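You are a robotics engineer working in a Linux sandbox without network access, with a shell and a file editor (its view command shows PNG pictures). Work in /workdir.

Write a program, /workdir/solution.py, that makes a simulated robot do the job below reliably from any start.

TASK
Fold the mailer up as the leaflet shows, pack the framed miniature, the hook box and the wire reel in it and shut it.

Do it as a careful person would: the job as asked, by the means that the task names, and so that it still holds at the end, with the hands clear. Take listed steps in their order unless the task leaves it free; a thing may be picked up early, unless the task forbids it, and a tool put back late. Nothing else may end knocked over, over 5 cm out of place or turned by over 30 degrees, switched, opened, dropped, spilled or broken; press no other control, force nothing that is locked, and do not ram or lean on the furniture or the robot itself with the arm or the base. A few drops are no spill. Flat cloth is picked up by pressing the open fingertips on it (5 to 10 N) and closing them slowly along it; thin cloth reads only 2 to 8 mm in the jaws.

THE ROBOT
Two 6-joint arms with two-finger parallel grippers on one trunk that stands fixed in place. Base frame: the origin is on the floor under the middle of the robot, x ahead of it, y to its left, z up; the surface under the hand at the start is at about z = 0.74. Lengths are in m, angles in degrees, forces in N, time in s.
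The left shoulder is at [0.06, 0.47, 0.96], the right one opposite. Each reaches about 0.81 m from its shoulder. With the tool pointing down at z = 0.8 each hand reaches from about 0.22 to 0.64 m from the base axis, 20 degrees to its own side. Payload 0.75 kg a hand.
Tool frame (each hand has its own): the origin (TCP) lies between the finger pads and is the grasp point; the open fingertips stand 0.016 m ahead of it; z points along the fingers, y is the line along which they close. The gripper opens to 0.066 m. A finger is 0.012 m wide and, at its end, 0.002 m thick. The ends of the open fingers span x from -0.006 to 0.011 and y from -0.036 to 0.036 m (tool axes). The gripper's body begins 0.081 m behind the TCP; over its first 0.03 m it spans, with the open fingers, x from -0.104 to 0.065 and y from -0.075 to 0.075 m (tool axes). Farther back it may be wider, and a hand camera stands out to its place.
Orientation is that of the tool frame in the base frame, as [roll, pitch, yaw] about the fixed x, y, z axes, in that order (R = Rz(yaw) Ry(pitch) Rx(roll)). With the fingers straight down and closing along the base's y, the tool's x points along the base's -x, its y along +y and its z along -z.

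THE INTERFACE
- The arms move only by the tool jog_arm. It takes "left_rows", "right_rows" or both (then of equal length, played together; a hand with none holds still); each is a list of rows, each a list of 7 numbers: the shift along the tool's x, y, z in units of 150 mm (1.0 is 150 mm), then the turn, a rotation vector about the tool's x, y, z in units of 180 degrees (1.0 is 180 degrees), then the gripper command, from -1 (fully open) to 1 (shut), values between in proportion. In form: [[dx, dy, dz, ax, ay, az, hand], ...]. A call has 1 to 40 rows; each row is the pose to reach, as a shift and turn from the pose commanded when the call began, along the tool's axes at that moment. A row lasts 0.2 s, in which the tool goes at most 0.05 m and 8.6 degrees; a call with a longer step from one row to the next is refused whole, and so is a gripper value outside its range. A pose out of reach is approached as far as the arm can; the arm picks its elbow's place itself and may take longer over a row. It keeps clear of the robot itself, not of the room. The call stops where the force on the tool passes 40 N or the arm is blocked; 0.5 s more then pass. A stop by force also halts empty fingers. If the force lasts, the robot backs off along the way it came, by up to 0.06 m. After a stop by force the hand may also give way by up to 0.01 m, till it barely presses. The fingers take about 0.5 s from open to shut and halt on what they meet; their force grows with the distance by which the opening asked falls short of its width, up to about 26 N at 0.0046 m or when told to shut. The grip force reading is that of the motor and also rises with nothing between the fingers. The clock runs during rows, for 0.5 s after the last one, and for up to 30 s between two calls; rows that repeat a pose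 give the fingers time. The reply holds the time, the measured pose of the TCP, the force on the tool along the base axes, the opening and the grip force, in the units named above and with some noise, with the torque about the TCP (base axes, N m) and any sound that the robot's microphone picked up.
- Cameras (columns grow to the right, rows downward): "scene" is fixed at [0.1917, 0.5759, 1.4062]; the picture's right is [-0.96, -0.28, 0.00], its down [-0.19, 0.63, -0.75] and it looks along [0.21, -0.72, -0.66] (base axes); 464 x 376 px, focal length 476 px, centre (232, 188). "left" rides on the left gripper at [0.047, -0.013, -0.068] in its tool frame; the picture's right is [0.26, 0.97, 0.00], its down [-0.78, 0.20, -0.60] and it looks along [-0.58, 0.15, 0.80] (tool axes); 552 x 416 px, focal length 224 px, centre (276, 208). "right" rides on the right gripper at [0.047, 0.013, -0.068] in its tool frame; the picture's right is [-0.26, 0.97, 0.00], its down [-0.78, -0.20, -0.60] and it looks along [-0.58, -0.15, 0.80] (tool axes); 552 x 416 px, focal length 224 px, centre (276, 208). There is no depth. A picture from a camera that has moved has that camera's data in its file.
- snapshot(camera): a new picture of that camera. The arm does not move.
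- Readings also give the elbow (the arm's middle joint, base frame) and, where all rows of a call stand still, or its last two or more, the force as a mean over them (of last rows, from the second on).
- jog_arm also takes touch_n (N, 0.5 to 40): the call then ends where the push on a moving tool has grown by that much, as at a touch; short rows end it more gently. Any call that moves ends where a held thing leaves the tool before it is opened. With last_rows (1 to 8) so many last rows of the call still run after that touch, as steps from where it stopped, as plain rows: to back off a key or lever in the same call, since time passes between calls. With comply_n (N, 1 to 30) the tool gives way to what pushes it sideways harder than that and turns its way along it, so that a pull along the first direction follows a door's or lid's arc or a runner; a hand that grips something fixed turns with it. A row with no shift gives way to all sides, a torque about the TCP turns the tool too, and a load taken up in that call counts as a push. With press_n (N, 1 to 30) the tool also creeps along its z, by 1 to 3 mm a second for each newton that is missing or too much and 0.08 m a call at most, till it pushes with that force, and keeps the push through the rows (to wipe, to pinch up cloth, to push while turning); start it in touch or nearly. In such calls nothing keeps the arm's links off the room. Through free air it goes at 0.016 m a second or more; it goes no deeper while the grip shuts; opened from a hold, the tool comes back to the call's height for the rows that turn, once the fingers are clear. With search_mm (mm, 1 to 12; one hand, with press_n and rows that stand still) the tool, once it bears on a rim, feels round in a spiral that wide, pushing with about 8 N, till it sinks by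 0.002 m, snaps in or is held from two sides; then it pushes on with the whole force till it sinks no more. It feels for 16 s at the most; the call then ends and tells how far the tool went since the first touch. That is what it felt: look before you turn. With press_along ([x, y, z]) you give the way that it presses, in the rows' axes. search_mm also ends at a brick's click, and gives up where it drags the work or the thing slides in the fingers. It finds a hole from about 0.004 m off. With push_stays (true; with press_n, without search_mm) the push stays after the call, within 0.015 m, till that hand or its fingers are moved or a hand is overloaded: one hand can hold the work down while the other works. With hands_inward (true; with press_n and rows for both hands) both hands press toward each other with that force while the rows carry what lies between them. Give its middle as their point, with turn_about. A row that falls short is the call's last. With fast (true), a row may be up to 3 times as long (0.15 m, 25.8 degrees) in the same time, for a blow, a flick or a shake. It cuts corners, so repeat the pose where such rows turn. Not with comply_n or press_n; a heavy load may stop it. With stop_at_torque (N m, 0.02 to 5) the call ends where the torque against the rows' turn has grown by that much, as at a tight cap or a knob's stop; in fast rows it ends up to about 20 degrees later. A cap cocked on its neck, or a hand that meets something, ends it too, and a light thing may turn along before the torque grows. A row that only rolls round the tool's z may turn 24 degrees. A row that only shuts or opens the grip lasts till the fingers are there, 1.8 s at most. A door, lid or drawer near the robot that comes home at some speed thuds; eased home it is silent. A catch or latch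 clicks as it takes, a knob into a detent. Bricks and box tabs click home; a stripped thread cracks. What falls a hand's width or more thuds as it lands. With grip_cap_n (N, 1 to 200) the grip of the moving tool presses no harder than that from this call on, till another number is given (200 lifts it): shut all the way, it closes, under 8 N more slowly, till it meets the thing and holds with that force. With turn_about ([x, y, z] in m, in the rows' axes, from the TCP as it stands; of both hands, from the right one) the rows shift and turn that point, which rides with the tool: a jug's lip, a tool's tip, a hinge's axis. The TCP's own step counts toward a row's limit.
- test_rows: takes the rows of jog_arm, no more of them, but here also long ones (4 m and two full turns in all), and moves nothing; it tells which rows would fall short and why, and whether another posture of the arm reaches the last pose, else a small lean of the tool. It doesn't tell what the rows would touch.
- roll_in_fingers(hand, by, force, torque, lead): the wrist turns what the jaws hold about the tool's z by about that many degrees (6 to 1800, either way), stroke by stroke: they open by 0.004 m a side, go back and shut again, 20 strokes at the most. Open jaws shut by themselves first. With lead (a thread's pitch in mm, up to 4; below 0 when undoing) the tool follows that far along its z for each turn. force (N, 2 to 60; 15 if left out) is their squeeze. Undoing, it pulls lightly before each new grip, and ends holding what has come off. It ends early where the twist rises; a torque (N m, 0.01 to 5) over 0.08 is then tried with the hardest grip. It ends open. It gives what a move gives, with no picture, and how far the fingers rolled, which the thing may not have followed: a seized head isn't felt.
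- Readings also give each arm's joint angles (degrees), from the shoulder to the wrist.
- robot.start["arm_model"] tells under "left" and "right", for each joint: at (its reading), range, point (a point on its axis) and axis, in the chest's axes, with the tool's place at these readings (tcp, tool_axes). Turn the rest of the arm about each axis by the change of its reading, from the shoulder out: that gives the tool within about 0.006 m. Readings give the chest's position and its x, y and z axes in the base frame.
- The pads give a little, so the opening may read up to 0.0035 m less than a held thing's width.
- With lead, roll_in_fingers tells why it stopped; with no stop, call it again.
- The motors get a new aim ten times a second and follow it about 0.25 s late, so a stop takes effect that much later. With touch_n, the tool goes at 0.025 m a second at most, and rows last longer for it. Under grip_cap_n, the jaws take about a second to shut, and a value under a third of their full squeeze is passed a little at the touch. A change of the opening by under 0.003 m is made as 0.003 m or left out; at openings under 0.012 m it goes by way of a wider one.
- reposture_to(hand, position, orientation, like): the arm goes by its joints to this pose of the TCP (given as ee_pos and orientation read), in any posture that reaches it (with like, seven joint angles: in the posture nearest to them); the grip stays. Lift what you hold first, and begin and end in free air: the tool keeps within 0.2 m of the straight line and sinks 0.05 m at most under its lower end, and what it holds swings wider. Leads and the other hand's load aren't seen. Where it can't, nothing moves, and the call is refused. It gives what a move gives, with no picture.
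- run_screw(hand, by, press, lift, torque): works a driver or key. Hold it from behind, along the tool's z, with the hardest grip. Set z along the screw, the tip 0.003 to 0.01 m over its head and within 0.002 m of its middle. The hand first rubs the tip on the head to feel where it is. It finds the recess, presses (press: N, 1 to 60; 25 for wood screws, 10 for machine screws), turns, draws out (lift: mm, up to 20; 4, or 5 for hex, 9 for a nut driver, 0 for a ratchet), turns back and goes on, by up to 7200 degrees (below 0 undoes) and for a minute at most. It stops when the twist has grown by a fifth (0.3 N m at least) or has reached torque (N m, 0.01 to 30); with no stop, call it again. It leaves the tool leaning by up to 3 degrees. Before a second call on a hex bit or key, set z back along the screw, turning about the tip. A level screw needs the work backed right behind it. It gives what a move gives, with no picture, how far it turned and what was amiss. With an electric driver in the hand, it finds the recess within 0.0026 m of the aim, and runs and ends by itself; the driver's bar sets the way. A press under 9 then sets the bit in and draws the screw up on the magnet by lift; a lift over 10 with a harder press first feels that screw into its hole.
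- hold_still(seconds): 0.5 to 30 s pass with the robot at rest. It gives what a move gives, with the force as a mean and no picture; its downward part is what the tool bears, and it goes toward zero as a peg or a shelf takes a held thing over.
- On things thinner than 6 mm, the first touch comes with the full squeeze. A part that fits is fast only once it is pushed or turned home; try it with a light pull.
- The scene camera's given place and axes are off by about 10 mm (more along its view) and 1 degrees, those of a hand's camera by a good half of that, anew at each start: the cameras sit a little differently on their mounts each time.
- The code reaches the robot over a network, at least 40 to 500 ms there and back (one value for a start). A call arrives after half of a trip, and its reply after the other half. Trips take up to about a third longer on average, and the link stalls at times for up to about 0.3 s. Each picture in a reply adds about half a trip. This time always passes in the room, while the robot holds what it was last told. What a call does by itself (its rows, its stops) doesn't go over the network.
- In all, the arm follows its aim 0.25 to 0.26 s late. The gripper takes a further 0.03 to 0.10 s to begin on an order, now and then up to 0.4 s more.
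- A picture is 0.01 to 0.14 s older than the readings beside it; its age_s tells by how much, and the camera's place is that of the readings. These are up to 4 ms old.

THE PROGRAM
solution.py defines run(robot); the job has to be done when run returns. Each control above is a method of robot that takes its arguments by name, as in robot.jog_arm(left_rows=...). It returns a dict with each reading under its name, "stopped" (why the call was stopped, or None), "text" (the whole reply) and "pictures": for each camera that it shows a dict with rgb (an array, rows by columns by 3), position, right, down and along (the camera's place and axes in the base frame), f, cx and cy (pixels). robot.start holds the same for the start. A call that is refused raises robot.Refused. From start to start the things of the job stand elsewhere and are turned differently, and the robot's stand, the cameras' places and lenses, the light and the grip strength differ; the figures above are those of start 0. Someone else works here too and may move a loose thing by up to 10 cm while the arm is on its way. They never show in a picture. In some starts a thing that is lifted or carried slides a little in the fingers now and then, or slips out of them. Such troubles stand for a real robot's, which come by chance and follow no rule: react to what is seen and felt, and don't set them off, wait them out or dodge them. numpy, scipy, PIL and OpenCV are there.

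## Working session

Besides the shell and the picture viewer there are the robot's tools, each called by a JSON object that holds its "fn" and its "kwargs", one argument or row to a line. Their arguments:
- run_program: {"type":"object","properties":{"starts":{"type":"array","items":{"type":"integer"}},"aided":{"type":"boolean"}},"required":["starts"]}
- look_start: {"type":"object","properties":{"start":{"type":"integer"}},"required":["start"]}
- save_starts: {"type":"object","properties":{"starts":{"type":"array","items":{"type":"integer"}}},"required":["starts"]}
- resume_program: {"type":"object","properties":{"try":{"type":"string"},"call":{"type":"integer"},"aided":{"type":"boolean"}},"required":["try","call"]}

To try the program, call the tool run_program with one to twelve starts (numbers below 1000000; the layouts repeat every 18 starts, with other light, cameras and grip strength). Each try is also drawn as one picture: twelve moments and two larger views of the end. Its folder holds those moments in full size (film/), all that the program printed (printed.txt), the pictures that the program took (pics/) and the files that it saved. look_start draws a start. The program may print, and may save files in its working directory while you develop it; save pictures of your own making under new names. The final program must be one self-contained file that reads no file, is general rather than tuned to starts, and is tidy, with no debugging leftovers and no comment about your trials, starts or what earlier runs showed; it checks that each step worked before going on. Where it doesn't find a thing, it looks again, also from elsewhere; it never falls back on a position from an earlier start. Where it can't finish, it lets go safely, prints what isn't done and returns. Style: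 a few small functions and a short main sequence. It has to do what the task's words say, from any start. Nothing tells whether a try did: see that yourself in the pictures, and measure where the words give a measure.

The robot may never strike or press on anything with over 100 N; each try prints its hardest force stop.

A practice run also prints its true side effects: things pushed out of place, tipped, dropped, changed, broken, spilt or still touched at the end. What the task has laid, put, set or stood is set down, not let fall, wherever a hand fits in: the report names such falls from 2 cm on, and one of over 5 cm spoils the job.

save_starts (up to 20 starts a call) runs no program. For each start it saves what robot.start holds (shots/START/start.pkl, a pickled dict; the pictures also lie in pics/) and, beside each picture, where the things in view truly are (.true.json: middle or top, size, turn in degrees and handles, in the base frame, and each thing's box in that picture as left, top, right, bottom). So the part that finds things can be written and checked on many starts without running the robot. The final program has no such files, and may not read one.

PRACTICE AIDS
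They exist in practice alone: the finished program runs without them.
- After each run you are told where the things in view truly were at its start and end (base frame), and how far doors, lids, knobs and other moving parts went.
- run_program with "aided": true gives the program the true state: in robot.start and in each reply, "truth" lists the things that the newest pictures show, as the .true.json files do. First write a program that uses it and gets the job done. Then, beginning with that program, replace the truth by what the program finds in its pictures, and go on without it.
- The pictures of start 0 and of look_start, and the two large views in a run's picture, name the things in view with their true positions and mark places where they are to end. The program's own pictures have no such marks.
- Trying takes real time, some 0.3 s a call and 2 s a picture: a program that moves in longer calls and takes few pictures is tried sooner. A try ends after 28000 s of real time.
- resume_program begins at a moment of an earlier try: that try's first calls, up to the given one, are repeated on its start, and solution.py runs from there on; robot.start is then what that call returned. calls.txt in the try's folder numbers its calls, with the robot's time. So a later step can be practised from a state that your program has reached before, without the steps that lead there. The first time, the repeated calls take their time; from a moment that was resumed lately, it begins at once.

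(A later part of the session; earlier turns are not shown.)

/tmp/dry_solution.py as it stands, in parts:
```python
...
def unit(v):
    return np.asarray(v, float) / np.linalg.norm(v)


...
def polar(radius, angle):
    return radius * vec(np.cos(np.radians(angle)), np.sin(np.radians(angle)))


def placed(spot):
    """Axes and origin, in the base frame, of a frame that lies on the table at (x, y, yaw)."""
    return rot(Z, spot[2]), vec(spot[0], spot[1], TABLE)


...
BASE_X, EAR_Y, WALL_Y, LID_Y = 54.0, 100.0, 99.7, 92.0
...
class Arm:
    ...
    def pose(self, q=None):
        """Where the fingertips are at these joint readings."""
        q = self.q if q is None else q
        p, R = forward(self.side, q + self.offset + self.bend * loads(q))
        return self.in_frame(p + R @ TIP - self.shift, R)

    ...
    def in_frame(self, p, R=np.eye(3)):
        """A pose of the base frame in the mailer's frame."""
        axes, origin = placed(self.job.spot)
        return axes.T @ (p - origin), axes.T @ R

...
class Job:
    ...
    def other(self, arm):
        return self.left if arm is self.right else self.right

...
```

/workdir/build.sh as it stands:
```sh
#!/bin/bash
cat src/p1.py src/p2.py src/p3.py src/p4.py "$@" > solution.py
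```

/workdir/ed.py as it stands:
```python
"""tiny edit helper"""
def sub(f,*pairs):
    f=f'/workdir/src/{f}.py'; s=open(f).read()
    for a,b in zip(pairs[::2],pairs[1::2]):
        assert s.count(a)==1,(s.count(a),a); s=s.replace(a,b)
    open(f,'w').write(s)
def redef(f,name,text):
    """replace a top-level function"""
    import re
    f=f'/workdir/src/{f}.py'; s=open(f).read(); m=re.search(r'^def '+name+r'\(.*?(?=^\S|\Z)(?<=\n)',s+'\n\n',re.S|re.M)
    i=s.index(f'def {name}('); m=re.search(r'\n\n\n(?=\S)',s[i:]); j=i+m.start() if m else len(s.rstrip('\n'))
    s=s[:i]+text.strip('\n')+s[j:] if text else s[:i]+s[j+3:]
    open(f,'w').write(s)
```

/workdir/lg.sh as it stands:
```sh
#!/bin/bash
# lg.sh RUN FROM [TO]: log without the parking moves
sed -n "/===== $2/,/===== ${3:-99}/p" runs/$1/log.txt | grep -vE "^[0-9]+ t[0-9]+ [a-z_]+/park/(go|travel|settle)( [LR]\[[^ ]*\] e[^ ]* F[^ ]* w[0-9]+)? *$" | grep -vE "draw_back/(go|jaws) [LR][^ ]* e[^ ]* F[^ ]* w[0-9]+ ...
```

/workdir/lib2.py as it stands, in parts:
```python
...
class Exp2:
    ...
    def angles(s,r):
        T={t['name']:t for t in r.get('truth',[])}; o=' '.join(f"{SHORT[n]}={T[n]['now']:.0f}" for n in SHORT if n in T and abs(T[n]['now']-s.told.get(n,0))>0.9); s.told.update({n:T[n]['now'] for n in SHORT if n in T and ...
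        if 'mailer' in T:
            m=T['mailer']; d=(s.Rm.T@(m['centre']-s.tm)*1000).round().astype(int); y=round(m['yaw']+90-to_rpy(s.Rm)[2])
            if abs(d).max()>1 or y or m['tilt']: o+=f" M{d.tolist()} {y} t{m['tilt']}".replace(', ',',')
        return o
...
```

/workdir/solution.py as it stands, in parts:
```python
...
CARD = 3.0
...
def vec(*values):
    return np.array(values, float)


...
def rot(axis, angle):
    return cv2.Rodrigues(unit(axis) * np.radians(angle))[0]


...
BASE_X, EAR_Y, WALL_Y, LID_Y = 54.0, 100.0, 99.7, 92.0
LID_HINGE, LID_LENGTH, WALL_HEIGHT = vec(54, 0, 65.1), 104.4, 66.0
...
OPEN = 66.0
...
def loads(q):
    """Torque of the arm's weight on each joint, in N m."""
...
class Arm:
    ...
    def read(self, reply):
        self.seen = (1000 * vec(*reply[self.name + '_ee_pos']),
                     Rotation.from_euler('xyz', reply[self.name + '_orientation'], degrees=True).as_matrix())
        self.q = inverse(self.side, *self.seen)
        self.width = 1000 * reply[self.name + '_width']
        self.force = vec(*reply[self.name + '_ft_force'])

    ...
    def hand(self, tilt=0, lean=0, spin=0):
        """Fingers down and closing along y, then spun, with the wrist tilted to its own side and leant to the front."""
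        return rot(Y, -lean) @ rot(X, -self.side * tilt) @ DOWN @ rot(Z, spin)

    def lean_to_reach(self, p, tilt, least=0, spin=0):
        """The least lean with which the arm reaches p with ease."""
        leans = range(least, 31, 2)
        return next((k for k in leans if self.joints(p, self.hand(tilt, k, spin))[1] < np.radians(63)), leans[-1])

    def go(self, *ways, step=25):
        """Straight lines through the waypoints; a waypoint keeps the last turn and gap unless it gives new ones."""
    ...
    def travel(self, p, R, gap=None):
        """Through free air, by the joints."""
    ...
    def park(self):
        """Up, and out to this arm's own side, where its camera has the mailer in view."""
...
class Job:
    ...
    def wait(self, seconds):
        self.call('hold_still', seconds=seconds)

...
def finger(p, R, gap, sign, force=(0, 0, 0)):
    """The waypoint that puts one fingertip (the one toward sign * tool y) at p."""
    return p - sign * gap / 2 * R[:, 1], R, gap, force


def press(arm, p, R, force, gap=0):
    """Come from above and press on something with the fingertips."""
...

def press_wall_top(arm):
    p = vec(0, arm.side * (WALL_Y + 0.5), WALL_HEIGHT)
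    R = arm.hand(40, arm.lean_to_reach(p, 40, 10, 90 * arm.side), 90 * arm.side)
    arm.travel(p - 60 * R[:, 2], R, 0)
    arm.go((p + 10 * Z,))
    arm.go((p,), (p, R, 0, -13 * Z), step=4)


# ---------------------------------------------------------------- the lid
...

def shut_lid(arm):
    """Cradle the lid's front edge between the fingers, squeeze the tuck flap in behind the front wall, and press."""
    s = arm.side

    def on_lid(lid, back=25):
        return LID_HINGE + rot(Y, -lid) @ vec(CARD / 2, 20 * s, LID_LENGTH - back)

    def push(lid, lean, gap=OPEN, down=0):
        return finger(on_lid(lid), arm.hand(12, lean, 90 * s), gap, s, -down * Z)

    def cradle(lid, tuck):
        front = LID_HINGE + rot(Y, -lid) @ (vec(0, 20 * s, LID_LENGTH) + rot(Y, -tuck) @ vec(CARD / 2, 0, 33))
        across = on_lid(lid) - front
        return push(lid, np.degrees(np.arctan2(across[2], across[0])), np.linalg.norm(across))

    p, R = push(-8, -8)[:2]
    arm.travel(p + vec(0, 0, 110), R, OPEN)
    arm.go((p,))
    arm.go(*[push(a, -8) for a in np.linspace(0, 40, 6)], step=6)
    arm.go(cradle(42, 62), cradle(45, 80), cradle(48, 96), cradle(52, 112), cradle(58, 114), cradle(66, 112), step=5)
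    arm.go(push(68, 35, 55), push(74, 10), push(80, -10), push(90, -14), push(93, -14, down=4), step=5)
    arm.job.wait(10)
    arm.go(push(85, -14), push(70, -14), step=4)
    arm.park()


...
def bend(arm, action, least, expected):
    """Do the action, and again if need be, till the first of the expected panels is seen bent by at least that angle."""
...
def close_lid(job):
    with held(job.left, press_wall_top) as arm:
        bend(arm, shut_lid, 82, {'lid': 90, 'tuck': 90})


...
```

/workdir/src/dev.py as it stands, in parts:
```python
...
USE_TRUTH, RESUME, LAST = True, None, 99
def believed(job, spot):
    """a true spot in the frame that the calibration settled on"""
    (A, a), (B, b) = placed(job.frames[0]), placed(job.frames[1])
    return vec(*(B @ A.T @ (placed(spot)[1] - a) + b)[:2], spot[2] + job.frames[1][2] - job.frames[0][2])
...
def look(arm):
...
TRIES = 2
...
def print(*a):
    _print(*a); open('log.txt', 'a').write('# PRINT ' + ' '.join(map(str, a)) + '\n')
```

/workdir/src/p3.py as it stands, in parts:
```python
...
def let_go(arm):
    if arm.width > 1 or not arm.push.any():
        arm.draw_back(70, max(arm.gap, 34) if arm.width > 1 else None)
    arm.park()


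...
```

View /workdir/runs/055_start6/film.png

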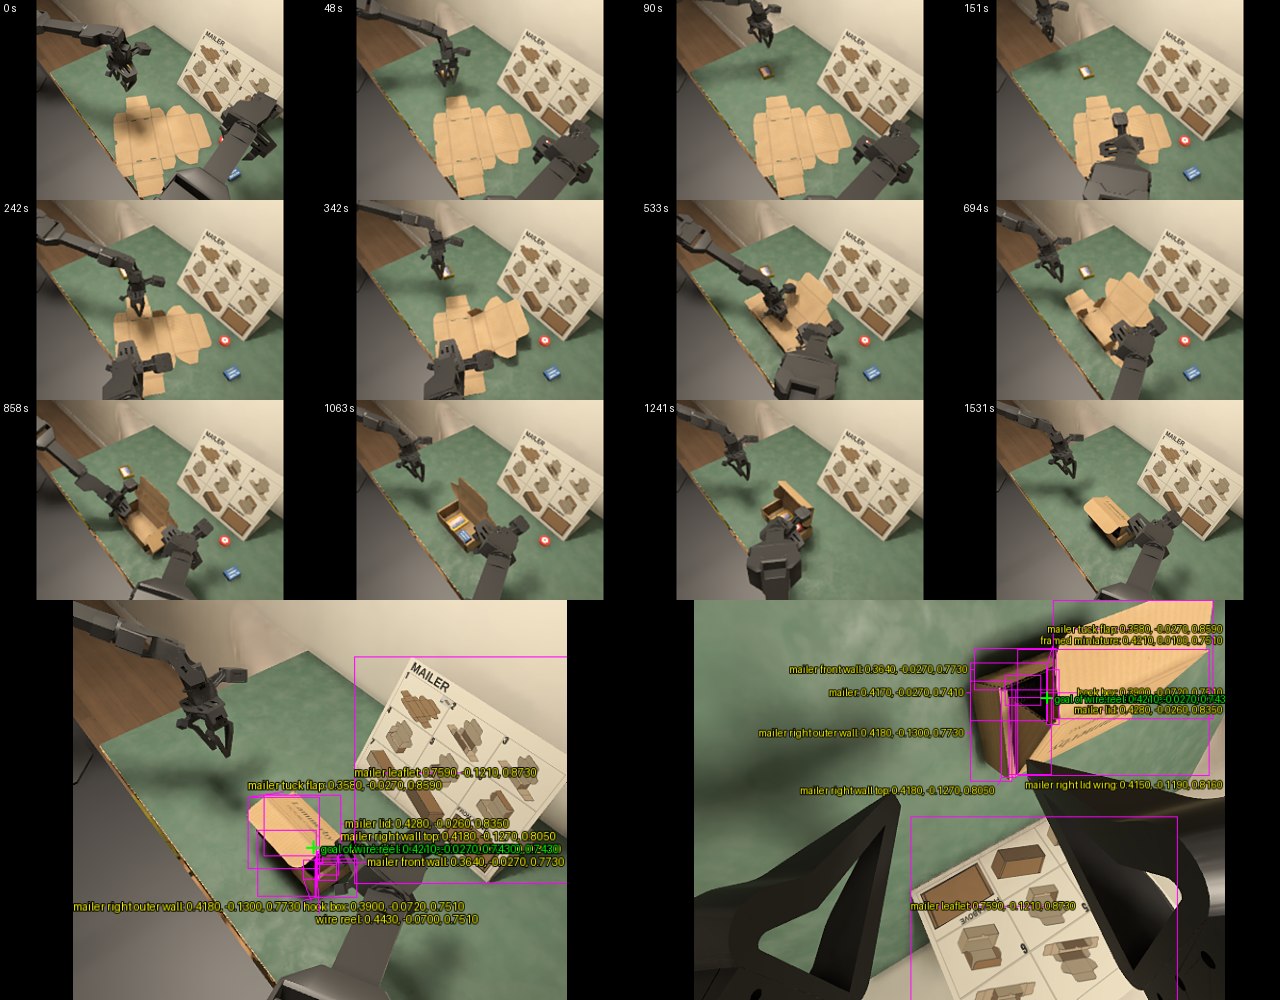

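```bash
cd /workdir; ./lg.sh 055_start6 8 9; ls runs/055_start6/pics | tail -12; cat mont.py; cat off.py
```

```text
# ===== 8 fold the lid wings and the tuck flap
526 look/snap 
# look err [-0.4 -0.7  0.9] 
528 pinch/go L[-20,101,39] e[-1,2,-2] F[-3,6,3] w44 M[3,1,-2,2,0] F[15,36,-2,11,0] H[-19,-38,-92,11,0] W[27,-39,-102,11,0]
529 pinch/jaws L[-19,100,39] e[0,1,-2] F[-2,2,1] w17 
530 pinch/jaws L[-18,100,39] e[0,0,-2] F[0,1,1] w9 M[6,0,-1,2,0] F[17,35,-1,11,0] H[-16,-40,-91,12,0] W[30,-40,-101,12,0]
531 pinch/go L[-18,100,39] e[1,1,-2] F[3,-6,11] w8 
533 look/snap 
# look err [0.  0.7 0.9] 
534 pinch/travel R[53,-130,226] e[-1,-1,-3] F[-4,-1,0] w37 tuck=61 M[-2,1,1,1,0] F[8,36,0,11,0] H[-24,-39,-90,11,0] W[22,-38,-99,11,0]
535 pinch/go R[55,-66,199] e[1,-2,-3] F[-4,-3,1] w37 
536 pinch/jaws R[56,-66,199] e[2,-1,-3] F[-3,-2,2] w10 
537 pinch/jaws R[55,-65,199] e[1,-1,-4] F[-4,-3,0] w0 
# PRINT no card between the fingers
543 look/snap 
# look err [-0.3  0.9  0.2] 
545 look/snap 
# look err [-0.2  0.9  0.1] 
546 fold_wing/travel R[74,-193,168] e[-1,-1,-2] F[-6,-2,1] w0 lid=-5
547 fold_wing/go R[75,-124,97] e[0,-2,-3] F[-4,-2,1] w0 
548 over_bend/go R[35,-61,96] e[-2,-1,-4] F[-5,-4,3] w0 Rw=152 H[-22,-40,-89,11,0] W[24,-38,-99,11,0]
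549 over_bend/wait L[-30,99,39] e[0,2,-2] F[1,-2,14] w8 R[36,-60,96] e[-1,0,-4] F[-3,-3,2] w0 M[0,1,2,1,0] F[8,37,1,11,0]
550 over_bend/go R[20,-106,97] e[0,-2,-3] F[-4,-3,2] w0 Rw=90
556 look/snap 
# look err [-0.6  1.4  0.5] 
558 draw_back/jaws L[-29,97,40] e[0,1,-1] F[-1,0,-3] w34 Li=98
559 draw_back/go L[-58,98,103] e[-1,1,-2] F[2,-3,-3] w34 tuck=59
563 look/snap 
# look err [-0.1  0.4  0.1] 
565 pinch/go R[-19,-102,39] e[0,-2,-2] F[-3,-4,2] w43 M[3,2,3,1,0] F[12,37,3,11,0] H[-17,-40,-87,11,0] W[28,-36,-97,11,0]
566 pinch/jaws R[-18,-101,38] e[1,-1,-3] F[-3,-4,2] w16 
567 pinch/jaws R[-18,-101,38] e[1,-1,-2] F[-4,-4,1] w9 F[10,35,4,11,0]
568 pinch/go R[-19,-100,38] e[0,0,-3] F[3,3,10] w9 
570 look/snap 
# look err [-0.1 -0.6  0.9] 
572 fold_wing/go L[74,124,97] e[-1,1,-3] F[-5,3,1] w0 
573 over_bend/go L[36,61,95] e[-2,1,-5] F[-4,5,4] w0 Lw=141 M[2,-1,-2,1,0] F[11,33,-1,11,0] H[-22,-41,-92,11,0] W[24,-41,-102,11,0]
574 over_bend/wait L[36,60,95] e[-2,0,-5] F[-2,3,2] w0 R[-28,-101,38] e[-1,-2,-3] F[1,2,12] w8 
575 over_bend/go L[19,106,98] e[-1,2,-2] F[-4,3,0] w0 Lw=83
581 look/snap 
# look err [-0.5 -0.4  0.4] Lw 94/83 
583 fold_wing/go L[75,124,97] e[0,1,-3] F[-6,3,2] w0 
584 over_bend/go L[35,60,96] e[-2,1,-4] F[-4,4,2] w0 Lw=151
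585 over_bend/wait L[36,59,96] e[-2,-1,-4] F[-3,2,2] w0 R[-27,-99,37] e[-1,-2,-3] F[1,2,12] w8 
586 over_bend/go L[20,106,97] e[0,2,-3] F[-3,3,1] w0 Lw=90
592 look/snap 
# look err [-0.1 -1.3  0. ] Lw 83/90 
593 draw_back/go R[-26,-98,38] e[0,-2,-3] F[0,2,-4] w8 F[7,37,2,11,0]
594 draw_back/jaws R[-26,-98,39] e[0,-1,-2] F[-1,-1,-2] w34 W[24,-36,-99,11,0]
595 draw_back/go R[-55,-100,101] e[0,-3,-4] F[2,3,-3] w34 tuck=58
# state Lfe=90 Lo=90 Lt=82 front=90 Li=98 Lbe=90 back=89 Rw=89 Rbe=90 Lw=90 Rfe=90 tuck=58 lid=-4 Ri=99 Rt=80 Ro=90 spot [394.3 -19.2  -0.7] cpu 2
# ===== 9 shut the lid
703_right.json
703_right.png
713_left.json
713_left.png
718_right.json
718_right.png
729_right.json
729_right.png
741_right.json
741_right.png
752_right.json
752_right.png
import sys
from PIL import Image, ImageDraw
def mont(files,out,cols=3,scale=1.0,rot=0):
    ims=[Image.open(f).convert('RGB') for f in files]
    if rot: ims=[i.rotate(rot) for i in ims]
    ims=[i.resize((int(i.width*scale),int(i.height*scale)),Image.LANCZOS) for i in ims]
    w=max(i.width for i in ims);h=max(i.height for i in ims)
    cols=min(cols,len(ims))
    W=Image.new('RGB',(w*cols,h*((len(ims)+cols-1)//cols)))
    d=ImageDraw.Draw(W)
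    for k,i in enumerate(ims):
        W.paste(i,((k%cols)*w,(k//cols)*h)); d.text(((k%cols)*w+3,(k//cols)*h+3),files[k].split('/')[-1],fill=(255,0,255))
    W.save(out)
if __name__=='__main__':
    mont(sys.argv[5:],sys.argv[1],int(sys.argv[2]),float(sys.argv[3]),int(sys.argv[4]))
"""offline helpers"""
import glob,json,pickle,sys,time
for f in ('p1','p2','p3','p4'): exec(compile(open(f'/workdir/src/{f}.py').read(),f,'exec'))
np.set_printoptions(precision=1,suppress=True,linewidth=170)
class Still:
    Refused=KeyError
    def __init__(s,start): s.start=start
    def reposture_to(s,**k): raise KeyError
def shot(n):
    st=pickle.load(open(f'/workdir/shots/{n}/start.pkl','rb')); T={}
    for f in glob.glob(f'/workdir/shots/{n}/pics/*.true.json'):
        for t in json.load(open(f))['things']: T[t['name']]=t
    return Job(Still(st)),T
def tspot(t,add=0): return vec(t['centre'][0]*1000,t['centre'][1]*1000,t['yaw']+add)
def overlay(view,slabs,pairs=None,sc=1):
    im=cv2.resize(view.rgb.astype('u1')[...,::-1],None,fx=sc,fy=sc,interpolation=cv2.INTER_CUBIC)
    for p,_,h in slabs:
        for u in view.project(p[view.depth(p)>15]): cv2.circle(im,tuple(np.int32((u+.5)*sc).tolist()),0 if sc<2 else 1,(255,0,0),-1)
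    if pairs is not None:
        for u in pairs[2]: cv2.circle(im,tuple(np.int32((u+.5)*sc).tolist()),1,(0,0,255),-1)
    return im
def sheet(ims,cols,fn='v/a.png',sc=1):
    ims=[cv2.resize(i,None,fx=sc,fy=sc,interpolation=cv2.INTER_AREA) for i in ims]; ims+=[ims[0]*0]*(-len(ims)%cols)
    cv2.imwrite(fn,np.vstack([np.hstack(ims[i:i+cols]) for i in range(0,len(ims),cols)]))
def label(im,t): cv2.putText(im,str(t),(4,22),0,0.7,(255,0,255),2); return im
def loadrun(d):
    d=glob.glob(f'/workdir/runs/{d}')[0]; job=Job(Still(pickle.load(open(d+'/start.pkl','rb')))); S=pickle.load(open(d+'/shots.pkl','rb'))
    F=sorted(f for f in glob.glob(d+'/pics/*.png') if '/000_' not in f)
    for s,f in zip(S,F):
        assert s['cam'] in f; s['file']=f; s['arm']=job.left if s['cam']=='left' else job.right
    return job,S
def getview(s): return View(s['arm'],dict(s['pic'],rgb=cv2.imread(s['file'])[...,::-1]))
def offcal(job,S):
    tips={}; own=[]; ALL=[]
    for arm in job.arms:
        V=[getview(s) for s in S if s['arm'] is arm and 'overview' not in s['who']][:14]; ALL+=V
        tips[arm]=find_fingertips(V)
        own.append(calibrate(V,{arm:tips[arm]},np.r_[search_mailer(V[5],S[0]['belief'][0],{})[1],0*ARM_SPREAD],(30,30,20,12,8,5,3))[0])
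    x,k=calibrate(ALL,tips,np.r_[(own[0][:3]+own[1][:3])/2,own[0][3:],own[1][3:]],(8,5,3,3)); job.spot=x[:3]
    return ALL
```

```bash
cd /workdir; cat > res.sh <<'E'
#!/bin/bash
# res.sh RUN STAGE [LAST] [override.py]: build solution.py for a resume; prints the call number
python3 - "$@" <<'P'
import sys,pickle
run,k=sys.argv[1:3]; b=open(f'/workdir/runs/{run}/stage{k}.pkl','rb').read()
import zlib,base64
o=f"import zlib\nRESUME=zlib.decompress(base64.b64decode({base64.b64encode(zlib.compress(b))!r}))\nLAST={sys.argv[3] if len(sys.argv)>3 else 99}\n"
if len(sys.argv)>4: o+=open(sys.argv[4]).read()
open('/workdir/v/res.py','w').write(o); print('call',pickle.loads(b)[0])
P
./build.sh src/dev.py v/res.py
E
chmod +x res.sh
python3 - <<'E'
from ed import *
redef('p3','press_wall_top','''
def press_wall_top(arm):
    p = vec(0, arm.side * (WALL_Y + 0.5), WALL_HEIGHT)
    R = arm.hand(45, arm.lean_to_reach(p, 45, 10))
    arm.travel(p - 60 * R[:, 2], R, 0)
    arm.go((p + 10 * Z,))
    arm.go((p,), (p, R, 0, -13 * Z), step=4)
''')
redef('p3','shut_lid','''
def on_lid(arm, lid, back=20):
    """A point on the lid's outer face, so far back from the tuck flap's crease."""
    return LID_HINGE + rot(Y, -lid) @ vec(CARD / 2, 15 * arm.side, LID_LENGTH - back)


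def tip_lid(arm):
    """Push the lid over from behind, so that it rests leaning over the box."""
    R = arm.hand(12, -8, 90 * arm.side)
    arm.travel(on_lid(arm, -18) + 110 * Z, R, 0)
    arm.go((on_lid(arm, -18),))
    arm.go(*[(on_lid(arm, a),) for a in np.linspace(-10, 66, 9)], step=8)
    arm.job.wait(5)
    arm.go(*[(on_lid(arm, a),) for a in (50, 35, 20)], (on_lid(arm, 20) + 70 * Z,), step=12)
    arm.park()


def shut_lid(arm):
    """Cradle the lid's front edge between the fingers, squeeze the tuck flap in behind the front wall, and press."""
    s, start = arm.side, max(arm.job.angles['lid'] + 5, 42)

    def push(lid, lean, gap=OPEN, down=0):
        return finger(on_lid(arm, lid), arm.hand(12, lean, 90 * s), gap, s, -down * Z)

    def cradle(lid, tuck):
        across = on_lid(arm, lid) - on_lid(arm, lid, 0) - rot(Y, -lid) @ (rot(Y, -tuck) @ vec(CARD / 2, 0, 38) - X * CARD / 2)
        return push(lid, np.degrees(np.arctan2(across[2], across[0])), np.linalg.norm(across))

    p, R, gap, _ = cradle(start, 45)
    arm.travel(p + 60 * Z, R, gap)
    arm.go((p,), step=8)
    for tuck in (65, 80, 95, 110, 120):
        arm.go(cradle(start, tuck), step=5)
    for lid in np.linspace(start, 68, 4)[1:]:
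        arm.go(cradle(lid, 120 - max(0, lid - 60)), step=5)
    arm.go(push(70, 35, 55), push(74, 10), step=5)
    arm.go(push(80, -10), push(90, -14), push(93, -14, down=4), step=5)
    arm.job.wait(10)
    arm.go(push(85, -14), push(70, -14), step=4)
    arm.job.wait(10)
    arm.park()
''')
sub('p4',"""        bend(arm, shut_lid, 82""","""        bend(arm, tip_lid, 25, {'lid': 35})
        bend(arm, shut_lid, 82""")
E
cat dry.py; python3 dry.py 6 | tail -15; ./res.sh 055_start6 9
```

```text
"""dry run over layouts: python3 dry.py 0 1 2"""
import sys,os,subprocess,numpy as np,pickle
sys.path.insert(0,'/workdir'); import fake
src=''.join(open(f'/workdir/src/{f}.py').read() for f in ('p1','p2','p3','p4','dev','stub'))
open('/tmp/dry_solution.py','w').write(src)
os.makedirs('/tmp/fk',exist_ok=True); os.chdir('/tmp/fk')
for n in map(int,sys.argv[1:]):
    G=fake.load('/tmp/dry_solution.py'); r=fake.Fake(n,G); G['run'](r); W={}; P={}
    for side,q,gap,who,*_ in G['TRACE']:
        m=G['joint_room'](q)
        if m<W.get((who,side),(3,))[0]: W[who,side]=m,np.degrees(q).round().astype(int).tolist()
        p,R=G['forward'](side,q); c=p+np.array([[65,0,-82],[-104,0,-112],[-104,0,-152],[0,76,-85],[0,-76,-85],[0,0,-235],[0,0,16]])@R.T
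        m=np.max((c[:,::2]-(165,838)),1).min()
        if m<P.get((who,side),12): P[who,side]=m
    print(n,'clock',round(r.clock),*[f'\n   J {k[0]} {k[1]} {v[0]:.0f} {v[1]}' for k,v in W.items()],*[f'\n   P {k[0]} {k[1]} {v:.0f}' for k,v in P.items()])
    pickle.dump(G['TRACE'],open(f'/tmp/fk/trace{n}.pkl','wb'))
6 clock 1068 
   J close_lid/tip_lid -1 2 [44, 56, 12, 15, 110, -40]
call 597
```

```bash
cd /workdir; python3 - <<'E'
from ed import *
sub('p3',"R = arm.hand(12, -8, 90 * arm.side)","R = arm.hand(18, 0, 90 * arm.side)")
E
python3 dry.py 6 | tail -5; echo "TRIES=1" > v/o.py; ./res.sh 055_start6 9 99 v/o.py
```

```text
6 clock 1068
call 597
```

{"fn": "resume_program", "kwargs": {
  "try": "055_start6",
  "call": 597,
  "aided": true
}}

```text
start 6: the program ran to its end; ended at 1349 s after 39 calls; force stops 0; side effects: none; picture: runs/056_start6/film.png
truly, at the start (base frame, m): mailer middle [0.343, -0.057, 0.741], turned -118.0 degrees; framed miniature middle [0.51, 0.313, 0.748], turned 76.0 degrees; mailer inside top [0.347, -0.059, 0.743], turned -118.0 degrees; hook box middle [0.515, -0.392, 0.748], turned 169.0 degrees; wire reel middle [0.599, -0.282, 0.748], turned -99.0 degrees; mailer left front ear middle [0.328, 0.092, 0.741], turned to -0.0 degrees (shut 90.0, open 0.0); mailer left outer wall middle [0.408, 0.062, 0.741], turned to -0.0 degrees (shut 90.0, open 0.0); mailer left wall top middle [0.424, 0.092, 0.741], turned to 0.0 degrees (shut 90.0, open 0.0); mailer front wall middle [0.268, -0.016, 0.741], turned to -0.0 degrees (shut 90.0, open 0.0); mailer left inner wall middle [0.441, 0.122, 0.741], turned to 0.0 degrees (shut 90.0, open 0.0); mailer left back ear middle [0.476, 0.012, 0.741], turned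 to 0.0 degrees (shut 90.0, open 0.0); mailer back wall middle [0.419, -0.098, 0.741], turned to -0.0 degrees (shut 90.0, open 0.0); mailer right lid wing middle [0.437, -0.239, 0.741], turned to 0.0 degrees (shut 90.0, open 0.0); mailer right back ear middle [0.358, -0.206, 0.741], turned to 0.0 degrees (shut 90.0, open 0.0); mailer left lid wing middle [0.547, -0.037, 0.741], turned to 0.0 degrees (shut 90.0, open 0.0); mailer right front ear middle [0.21, -0.126, 0.741], turned to -0.0 degrees (shut 90.0, open 0.0)
truly, at the end (base frame, m): mailer middle [0.392, -0.016, 0.741], turned -90.0 degrees; framed miniature middle [0.401, 0.018, 0.751], turned 1.0 degrees; mailer inside top [0.396, -0.016, 0.743], turned -90.0 degrees; hook box middle [0.37, -0.057, 0.751], turned -90.0 degrees; wire reel middle [0.416, -0.055, 0.751], turned -100.0 degrees; mailer right wall top middle [0.391, -0.117, 0.805], turned to 79.8 degrees (shut 90.0, open 0.0); mailer left wall top middle [0.392, 0.084, 0.805], turned to 82.0 degrees (shut 90.0, open 0.0); mailer right outer wall middle [0.391, -0.12, 0.773], turned to 89.6 degrees (shut 90.0, open 0.0); mailer right lid wing middle [0.393, -0.109, 0.779], turned to 89.2 degrees (shut 90.0, open 0.0); mailer left outer wall middle [0.392, 0.087, 0.773], turned to 89.6 degrees (shut 90.0, open 0.0); mailer right inner wall middle [0.391, -0.113, 0.775], turned to 99.4 degrees (shut 90.0, open 0.0); mailer left lid wing middle [0.393, 0.075, 0.779], turned to 90.2 degrees (shut 90.0, open 0.0); mailer left inner wall middle [0.392, 0.08, 0.774], turned to 97.3 degrees (shut 90.0, open 0.0); mailer right back ear middle [0.421, -0.117, 0.771], turned to 89.5 degrees (shut 90.0, open 0.0); mailer lid middle [0.392, -0.016, 0.802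], turned to 91.3 degrees (shut 90.0, open 0.0); mailer front wall middle [0.337, -0.016, 0.773], turned to 89.3 degrees (shut 90.0, open 0.0)
truly, parts that move: mailer left front ear turns from 90 (shut) to 0 (open) degrees: -0 at the start, -18.1 to 153.2 on the way, 89.5 at the end; mailer left outer wall turns from 90 (shut) to 0 (open) degrees: -0 at the start, -0.1 to 90.9 on the way, 89.6 at the end; mailer left wall top turns from 90 (shut) to 0 (open) degrees: 0 at the start, 0 to 92.1 on the way, 82 at the end; mailer front wall turns from 90 (shut) to 0 (open) degrees: -0 at the start, -0 to 143 on the way, 89.3 at the end; mailer left inner wall turns from 90 (shut) to 0 (open) degrees: 0 at the start, 0 to 110.1 on the way, 97.3 at the end; mailer left back ear turns from 90 (shut) to 0 (open) degrees: 0 at the start, 0 to 155.7 on the way, 89.5 at the end; mailer back wall turns from 90 (shut) to 0 (open) degrees: -0 at the start, -0 to 92.5 on the way, 91 at the end; mailer right lid wing turns from 90 (shut) to 0 (open) degrees: 0 at the start, 0 to 151.8 on the way, 89.2 at the end
```

```bash
cd /workdir; ./lg.sh 056_start6 9; cat runs/056_start6/printed.txt
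```

```text
# ===== 9 shut the lid
598 snap/wait Lfe=90 Lo=90 Lt=82 front=90 Li=98 Lbe=90 back=89 Rw=89 Rbe=90 Lw=90 Rfe=90 tuck=58 lid=-4 Ri=99 Rt=80 Ro=90 M[-1,3,1,1,0] F[7,37,2,11,0] H[-23,-38,-89,11,0]
599 look/snap 
# look err [-0.1 -1.2  0.2] 
601 press_wall_top/go L[-1,102,73] e[-1,2,-3] F[-4,2,2] w0 
602 press_wall_top/go L[1,101,66] e[1,1,0] F[3,-2,16] w0 
604 look/snap 
# look err [0.5 1.5 0.6] 
605 tip_lid/travel R[79,-19,249] e[1,-1,-4] F[-1,-2,0] w0 
606 tip_lid/go R[82,-17,140] e[0,-2,-5] F[1,1,2] w0 
607 tip_lid/go R[-18,-18,101] e[4,-3,0] F[2,0,4] w0 lid=63 H[-27,-41,-91,11,0] W[19,-40,-101,11,0]
608 tip_lid/wait L[0,100,66] e[0,1,0] F[1,-1,15] w0 R[-19,-18,99] e[3,-3,-2] F[0,1,4] w0 M[-5,0,-1,1,0] F[4,34,0,11,0]
609 tip_lid/go R[28,-16,212] e[2,-1,-3] F[-1,-1,-2] w0 back=91 lid=37
613 look/snap 
# look err [0.  0.9 0.7] 
615 look/snap 
# look err [0.1 0.9 0.7] 
617 shut_lid/go R[-27,-16,135] e[0,-1,-2] F[0,-1,3] w55 lid=42
618 shut_lid/go R[-27,-16,130] e[0,-1,-1] F[5,6,-2] w51 tuck=62 lid=44
619 shut_lid/go R[-27,-15,125] e[-2,0,-2] F[4,5,0] w48 tuck=75 lid=46
620 shut_lid/go R[-25,-15,121] e[-3,0,-2] F[2,4,1] w43 tuck=91
621 shut_lid/go R[-22,-15,118] e[-4,0,-1] F[1,3,0] w39 tuck=106 lid=48
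622 shut_lid/go R[-22,-12,116] e[-6,3,-2] F[-3,1,5] w36 tuck=112
623 shut_lid/go R[-28,-12,106] e[-6,3,-1] F[-1,1,4] w36 lid=54
624 shut_lid/go R[-33,-12,94] e[-5,3,-1] F[-2,2,4] w36 lid=62
625 shut_lid/go R[-39,-12,82] e[-5,3,-1] F[0,2,4] w37 tuck=108 lid=70
626 shut_lid/go R[-55,-14,87] e[5,1,3] F[-1,-3,3] w66 tuck=103
627 shut_lid/go R[-61,-16,71] e[2,-1,1] F[0,1,10] w66 tuck=88 lid=91
628 shut_lid/wait L[0,100,66] e[-1,2,0] F[0,1,17] w0 
629 shut_lid/go R[-57,-17,101] e[0,-2,-3] F[0,1,-2] w66 
630 shut_lid/wait L[0,100,66] e[-1,2,0] F[0,1,17] w0 
634 look/snap 
# look err [-0.4  0.9  0.3] 
# state Lfe=90 Lo=90 Lt=82 front=89 Li=97 Lbe=90 back=91 Rw=89 Rbe=90 Lw=90 Rfe=90 tuck=88 lid=91 Ri=99 Rt=80 Ro=90 spot [394.  -15.9  -0.4] cpu 1
```

View /workdir/runs/056_start6/film.png

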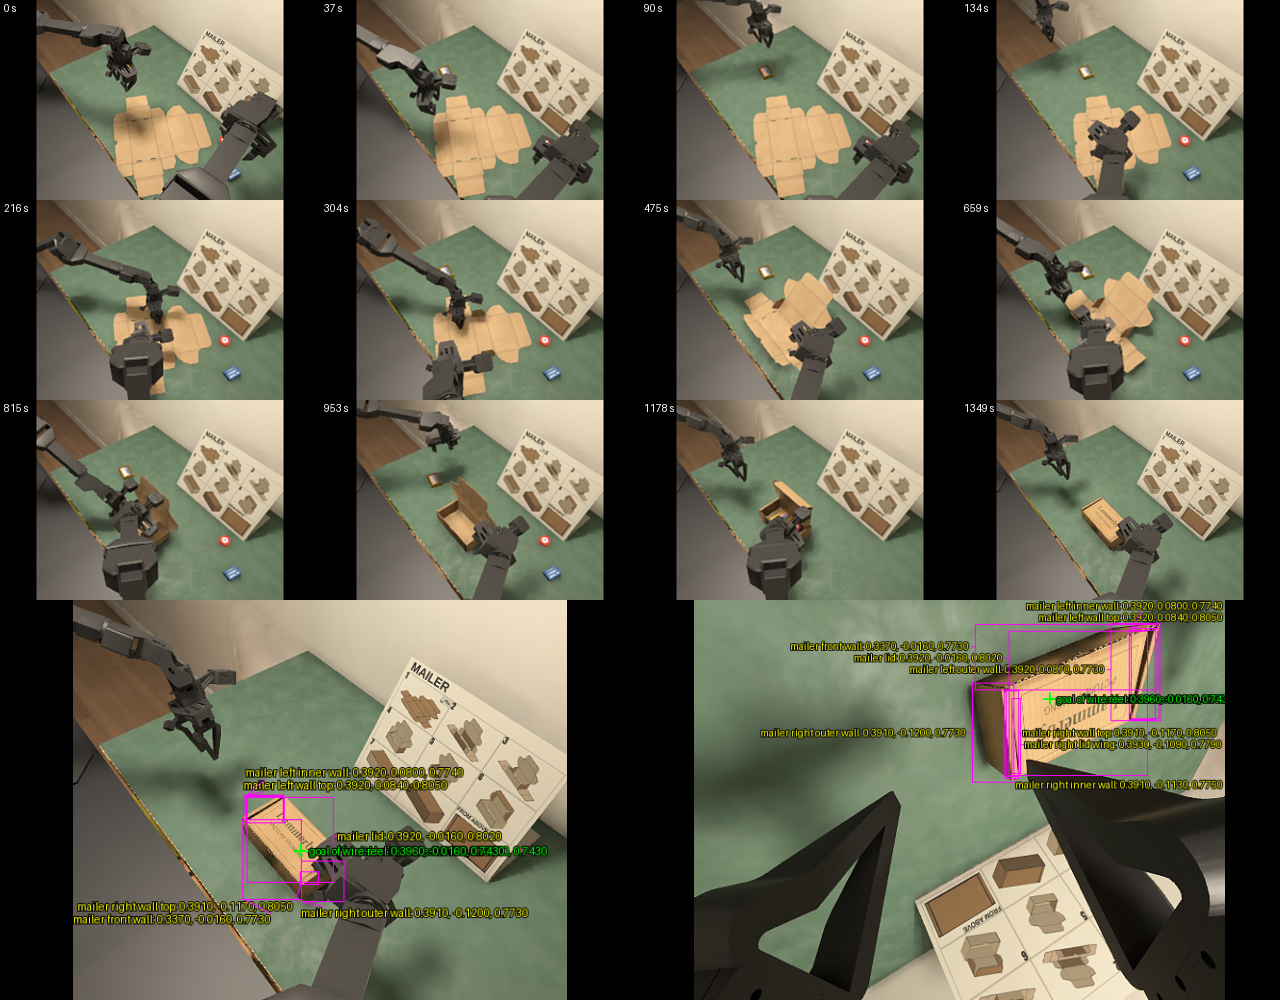

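```bash
cd /workdir; for s in 0 6 15 12; do echo "== $s"; grep -E "lift_flap|slipped|over_bend/go.*be=" runs/055_start$s/log.txt | grep -v "travel" | sed -E 's/^([0-9]+) t[0-9]+ ([a-z_<>]+\/)?/\1 /; s/lift_flap\///' | cut -c1-110 | awk '{ if ($0 ~ /,(8|9|10|11|12|7|6)\] e.*w66 *$/ && last_was_end) {last_was_end=0; next}; print }' ; done | head -150
```

```text
== 0
123 go L[80,122,16] e[0,0,0] F[0,-1,2] w66 
124 go L[85,116,13] e[5,0,5] F[1,9,-1] w66 Lbe=6
125 go L[69,96,34] e[-11,-9,-5] F[-5,6,2] w66 Lbe=0
# PRINT the finger slipped off the edge of the flap
134 go L[79,122,14] e[-1,0,-3] F[1,0,2] w66 
135 go L[85,116,13] e[5,0,4] F[2,8,-2] w66 Lbe=4 M[5,-2,0,1,0]
136 go L[67,95,35] e[-13,-10,-5] F[-5,6,1] w66 Lbe=2
# PRINT the finger slipped off the edge of the flap
145 go L[78,124,14] e[-2,2,-3] F[0,2,2] w66 
146 go L[82,118,9] e[2,2,1] F[1,8,-3] w66 
147 go L[82,109,35] e[2,5,-5] F[-5,10,3] w66 Lbe=36
148 wait R[-5,-24,2] e[-2,-2,-1] F[1,-2,22] w0 Lbe=46
149 go L[80,128,18] e[0,1,-3] F[6,-5,-3] w66 Lbe=21
151 over_bend/go L[82,55,23] e[2,2,1] F[-6,6,2] w30 Lbe=154
153 over_bend/go L[82,84,48] e[2,1,-2] F[7,-6,-2] w62 Lbe=91
168 go R[77,-124,15] e[-3,-2,-2] F[0,0,2] w66 
169 go R[81,-115,9] e[1,1,1] F[0,-6,-1] w66 
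170 go R[74,-99,38] e[-6,6,-2] F[-1,-1,-2] w66 Rbe=4
171 wait L[-3,24,3] e[-1,-1,0] F[1,-1,20] w0 
172 go R[79,-128,18] e[-1,0,-2] F[0,1,3] w66 
174 over_bend/go R[81,-55,24] e[1,-1,2] F[-3,-4,3] w31 Rbe=149
176 over_bend/go R[80,-84,49] e[0,-1,0] F[4,4,-2] w62 Rbe=88
284 go R[-2,-211,15] e[0,-3,-1] F[1,0,2] w66 
285 go R[-3,-202,9] e[-1,1,0] F[-3,-9,-1] w66 
286 go R[-6,-165,58] e[-4,2,-6] F[-3,-3,1] w66 
287 wait L[26,28,3] e[-1,0,0] F[1,0,20] w0 
288 go R[-3,-212,23] e[-1,1,1] F[0,1,1] w66 
303 go L[-5,212,14] e[-3,4,-3] F[-1,2,2] w66 
304 go L[-1,201,9] e[1,-1,1] F[-3,9,-2] w66 
305 go L[-1,175,60] e[1,9,-4] F[-6,10,8] w66 Lt=15 Li=40
306 wait R[-1,-27,2] e[-2,-2,-1] F[2,-1,21] w0 Lt=13 Li=44
307 go L[-2,216,20] e[0,2,-2] F[1,-1,2] w66 Lt=4 Li=19
== 6
123 go L[79,120,16] e[0,-2,-1] F[2,0,3] w66 
124 go L[79,117,9] e[0,1,0] F[-1,6,-3] w66 
125 go L[79,108,37] e[0,3,-3] F[1,5,-2] w66 Lbe=35
126 wait R[0,-26,3] e[1,-1,0] F[-1,0,22] w0 Lbe=38
127 go L[77,130,20] e[-1,2,-1] F[2,0,2] w66 Lbe=17
129 over_bend/go L[81,55,22] e[2,2,1] F[-9,4,2] w30 Lbe=155
131 over_bend/go L[79,86,48] e[1,3,0] F[11,-3,-1] w62 Lbe=92
146 go R[80,-122,17] e[0,0,1] F[0,1,2] w66 
147 go R[82,-116,10] e[2,0,1] F[0,-11,-1] w66 M[-2,0,1,1,0]
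148 go R[82,-108,37] e[2,-3,-2] F[1,-7,-1] w66 Rbe=35
149 wait L[-4,26,2] e[-2,2,-1] F[3,1,19] w0 
150 go R[79,-129,20] e[-1,-1,0] F[1,3,-2] w66 Rbe=16
152 over_bend/go R[80,-53,22] e[0,0,1] F[0,-5,3] w30 Rbe=156
154 over_bend/go R[80,-84,49] e[0,-1,0] F[1,5,-2] w61 Rbe=93
262 go R[-2,-209,17] e[0,-1,0] F[1,1,1] w66 
263 go R[-2,-202,9] e[0,1,1] F[-2,-9,-2] w66 
264 go R[-2,-175,60] e[0,-8,-4] F[-5,-11,8] w66 Ri=44 Rt=12
265 wait L[25,29,2] e[-1,2,-1] F[1,-1,19] w0 Ri=48 Rt=10
266 go R[-3,-214,22] e[-1,-1,0] F[0,1,2] w66 Ri=22 Rt=3
281 go L[-2,209,16] e[0,1,0] F[0,0,2] w66 
282 go L[-4,201,7] e[-2,-1,-1] F[-1,7,-4] w66 
283 go L[-3,174,60] e[-1,7,-4] F[-6,9,6] w66 Lt=21 Li=35
284 wait R[-1,-26,3] e[-1,-1,0] F[1,2,20] w0 Lt=18 Li=39
285 go L[-3,213,21] e[-1,0,-1] F[1,0,2] w66 Lt=6 Li=17
== 15
124 go L[79,123,15] e[-1,1,-1] F[0,-1,2] w66 
125 go L[82,115,11] e[2,-1,2] F[4,2,-2] w66 Lbe=2
126 go L[69,99,34] e[-11,-6,-5] F[-5,7,2] w66 Lbe=0
# PRINT the finger slipped off the edge of the flap
135 go L[79,123,14] e[-1,1,-3] F[0,-1,1] w66 
136 go L[82,116,11] e[2,0,2] F[-2,10,-2] w66 Lbe=2
137 go L[82,110,33] e[2,5,-6] F[-6,13,4] w66 Lbe=29 M[6,-2,0,1,0]
138 wait R[-4,-26,4] e[-1,0,1] F[0,0,21] w0 
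139 go L[81,128,18] e[0,1,-2] F[5,-5,-2] w66 Lbe=12
141 over_bend/go L[82,53,21] e[3,0,0] F[-4,9,2] w30 Lbe=158
143 over_bend/go L[81,85,47] e[3,2,-2] F[5,-7,-3] w62 Lbe=94
158 go R[78,-123,14] e[-2,-1,-2] F[0,0,3] w66 
159 go R[83,-116,12] e[3,0,4] F[0,-7,0] w66 M[6,2,0,1,0]
160 go R[82,-106,39] e[2,-1,0] F[2,-5,0] w66 Rbe=34
161 wait L[-2,25,3] e[-1,0,0] F[2,-4,21] w0 
162 go R[79,-128,19] e[-1,-1,-1] F[1,0,1] w66 Rbe=15
164 over_bend/go R[81,-53,22] e[1,0,1] F[-2,-3,3] w30 Rbe=156
166 over_bend/go R[79,-84,48] e[-1,-1,-1] F[4,2,-4] w61 Rbe=92
276 go R[-3,-211,16] e[-1,-2,0] F[1,1,3] w66 
277 go R[0,-192,14] e[2,10,5] F[-1,-1,-1] w66 
278 go R[-5,-166,62] e[-3,1,-2] F[-1,-1,-2] w66 
279 wait L[24,31,3] e[-1,0,0] F[1,1,20] w0 
280 go R[-3,-215,21] e[-1,-2,-1] F[1,1,1] w66 
295 go L[-4,211,14] e[-2,2,-2] F[1,-1,2] w66 
296 go L[-1,200,11] e[1,-2,3] F[0,8,0] w66 
297 go L[-7,165,58] e[-5,-2,-6] F[-3,4,0] w66 
298 wait R[-1,-29,4] e[0,1,1] F[0,0,23] w0 
299 go L[-4,214,18] e[-2,1,-4] F[1,-1,1] w66 
== 12
123 go L[78,121,16] e[-2,-1,-1] F[0,-1,1] w66 
124 go L[81,115,9] e[1,-1,1] F[0,6,-2] w66 Lbe=2
125 go L[71,94,37] e[-9,-11,-2] F[-1,1,-3] w66 Lbe=0 M[3,-3,0,1,0]
# PRINT the finger slipped off the edge of the flap
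134 go L[79,121,16] e[-1,-1,-1] F[1,-1,2] w66 
135 go L[80,117,8] e[0,1,0] F[0,7,-3] w66 
136 go L[80,107,38] e[0,2,-1] F[0,5,-1] w66 Lbe=37
137 wait R[-2,-25,3] e[0,-1,0] F[1,2,20] w0 Lbe=40
138 go L[80,129,18] e[0,2,-2] F[2,-1,1] w66 Lbe=18
140 over_bend/go L[82,54,22] e[2,1,1] F[-5,4,3] w30 Lbe=154
142 over_bend/go L[81,84,48] e[1,1,-1] F[7,-3,-2] w61 Lbe=91
157 go R[81,-123,16] e[1,-1,0] F[0,1,1] w66 
158 go R[83,-116,10] e[3,0,2] F[-2,-9,-2] w66 Rbe=2
159 go R[72,-98,37] e[-8,7,-2] F[-1,-2,-2] w66 Rbe=0
# PRINT the finger slipped off the edge of the flap
168 go R[82,-123,17] e[2,-1,0] F[0,0,2] w66 
169 go R[83,-117,11] e[3,-1,2] F[-1,-9,-2] w66 Rbe=2
170 go R[70,-95,38] e[-10,9,-2] F[-1,-1,-2] w66 Rbe=5 M[3,1,0,1,0]
# PRINT the finger slipped off the edge of the flap
179 go R[80,-122,16] e[0,0,-1] F[1,2,2] w66 
180 go R[81,-116,10] e[1,0,2] F[-2,-9,-2] w66 
181 go R[76,-102,36] e[-4,3,-3] F[-1,-4,-2] w66 Rbe=45
182 wait L[-3,26,3] e[-1,2,0] F[2,0,20] w0 Rbe=47
183 go R[81,-127,20] e[1,0,0] F[4,4,-2] w66 Rbe=22
185 over_bend/go R[81,-54,22] e[1,-1,0] F[-5,-7,2] w30 Rbe=157
187 over_bend/go R[82,-83,48] e[2,0,-1] F[5,6,-3] w62 Rbe=93
295 go R[-4,-209,17] e[-2,-1,0] F[-1,0,1] w66 
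296 go R[-3,-202,9] e[-1,0,0] F[-1,-8,-3] w66 
297 go R[-2,-174,61] e[0,-7,-3] F[-5,-9,8] w66 Ri=42 Rt=15
298 wait L[25,29,3] e[-2,1,0] F[1,0,20] w0 Ri=46 Rt=12
299 go R[-3,-214,22] e[-1,-1,0] F[1,1,2] w66 Ri=21 Rt=4
314 go L[-2,209,16] e[0,1,0] F[0,0,1] w65 
315 go L[-3,201,8] e[-1,-1,-1] F[0,7,-3] w66 
316 go L[-2,173,61] e[0,6,-3] F[-4,9,8] w66 Lt=16 Li=42
317 wait R[-1,-26,3] e[-1,0,0] F[3,3,18] w0 Lt=13 Li=46
318 go L[-3,214,21] e[-1,1,-1] F[0,0,3] w65 Lt=4 Li=21
```

```bash
cd /workdir; cat > v/x_lift.py <<'E'
def probe_lift(arm, hinge, radius, names, tilt, N, down, top):
    job, spy = arm.job, arm.job.robot
    s, out = arm.side, arm.side * Y
    lean = arm.lean_to_reach(hinge + out * (0.8 * radius - 33), tilt)
    R, low = arm.hand(tilt, lean), 5 * np.sin(np.radians(lean))
    def at(r, angle, force=0, down=0, R=R):
        y, z = polar(r, angle)
        return finger(hinge + y * out + (z + low) * Z, R, OPEN, s, -force * unit(y * out + z * Z) - down * Z)
    rec = []
    def note(tag):
        p, Rr = arm.pose(); tip = p + s * 33 * Rr[:, 1] - hinge - low * Z
        F = placed(job.spot)[0].T @ arm.force
        m = job.left.in_frame(placed(believed(job, spy.spots['mailer']))[1])[0]
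        rec.append((tag, tip[0], s * tip[1], tip[2], [spy.angles.get(f'{arm.name} {n}', 0) for n in names], F[0], s * F[1], F[2], m[0], s * m[1]))
    arm.travel(at(radius + 7, 0)[0] + 40 * Z, R, OPEN)
    arm.go((at(radius + 7, 0)[0] + 8 * Z,)); note('air')
    arm.go(at(radius + 6, 0), at(radius + 6, 0, 0, down), step=3); note('down')
    arm.go(at(radius, 0, 0, down), step=3); note('in')
    arm.go(at(radius, 0, N, down), step=3); note('push')
    arm.go(at(radius, 0, N, down / 2), step=3); note('half')
    arm.go(at(radius, 0, N, 0), step=3); note('zero')
    for a in [3, 7, 11, 15] + list(range(21, top, 7)):
        arm.go(at(radius, a * 48 / radius if top < 20 else a, N), step=2); note(f'a{a}')
    arm.go(at(radius + 9, a * 48 / radius if top < 20 else a), step=5)
    arm.go((at(radius + 9, 0)[0] + 40 * Z,))
    REC.append((arm.name, names[0], tilt, N, down, lean, rec)); pickle.dump(REC, open('rec.pkl', 'wb'))
REC = []
def lifts(job):
    for holder in job.right, job.left:
        look(holder)
        p = vec(-2, 25 * holder.side, CARD); press(holder, p, holder.hand(24, holder.lean_to_reach(p, 24, 6)), 23)
        arm = job.other(holder)
        for hinge, radius, names in ((vec(-2, 169 * arm.side, 0), 65, ['inner wall', 'wall top', 'outer wall']), (vec(80, arm.side * EAR_Y, 0), 48, ['back ear'])):
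            for tilt, N, down, top in ((15, 7, 4, 0), (3, 9, 7, 0), (30, 9, 7, 0), (15, 10, 7, 43)):
                try:
                    if tilt == 15: look(arm)
                    probe_lift(arm, hinge, radius, names, tilt, N, down, top)
                except Trouble as t: print(t)
                if tilt == 30 or top: arm.park()
        let_go(holder)
STEPS = dict(list(STEPS.items())[:2] + [('lifts', lifts)]); TRIES = 1
E
./build.sh src/dev.py v/x_lift.py; cat src/stub.py | head -40
```

```text
# ---- dry-run stubs
def survey(job):
    T = {t['name']: t for t in job.robot.start['truth']}
    sp = lambda t, add=0: vec(t['centre'][0] * 1000, t['centre'][1] * 1000, t['yaw'] + add)
    job.spot = sp(T['mailer'], 90); job.robot.note(job.robot.start)
    job.true_things = {n: sp(t, 90 * (k == 'hook box')) for k in THINGS for n, t in T.items() if n == k}
    job.things = dict(job.true_things)
    free = np.ones((200, 350), 'u1'); leaf = [t for n, t in T.items() if 'leaflet' in n]
    x0 = (leaf[0]['centre'][0] * 1000 - 40) if leaf else 640
    free[int((x0 - 100) / 4):] = 0
    for n, s in job.things.items():
        cv2.fillConvexPoly(free, np.int32((thing_slabs(n, s)[0][0][:, :2] - MAP_CORNER) / CELL)[:, ::-1], 0)
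    job.table = free
    for arm in job.arms: arm.park()
STEPS['look the table over'] = survey
def spot_thing(view, name): return view.arm.job.true_things[name].copy() if name not in view.arm.job.things else view.arm.job.things[name].copy()
_pinch, _carry = pinch, carry
def pinch(arm, p, R, thickness, force=0):
    arm.job.robot.r.least = (thickness - 1) / 1000; _pinch(arm, p, R, thickness, force)
_press = press
def press(arm, *a):
    _press(arm, *a); arm.width = 0
def carry(arm, name, path):
    arm.job.robot.r.least = (THINGS[name].width - 1) / 1000; _carry(arm, name, path); arm.job.robot.r.least = .002
_play = Arm.play
TRACE = []
def play(arm, rows):
    f, who = sys._getframe(1), []
    while f:
        if f.f_code.co_name not in ('take_back_ear', 'go', 'travel', 'jaws', 'pinch', '_pinch', 'press', 'attempt', 'run', '<module>', '__enter__', '__exit__', 'held', 'bend', '<lambda>'): who.append(f.f_code.co_name)
        f = f.f_back
    for q, gap in rows: TRACE.append((arm.side, q, gap, '/'.join(who[:3][::-1]), arm.job.spot.copy(), dict(arm.job.angles), dict(arm.job.expected), arm.job.other(arm).aim, arm.job.other(arm).gap))
    _play(arm, rows)
Arm.play = play
GIVE = 0 * GIVE
_order = Arm.order
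def order(arm, q):
    arm.way = np.zeros(6); return _order(arm, q)
Arm.order = order
```

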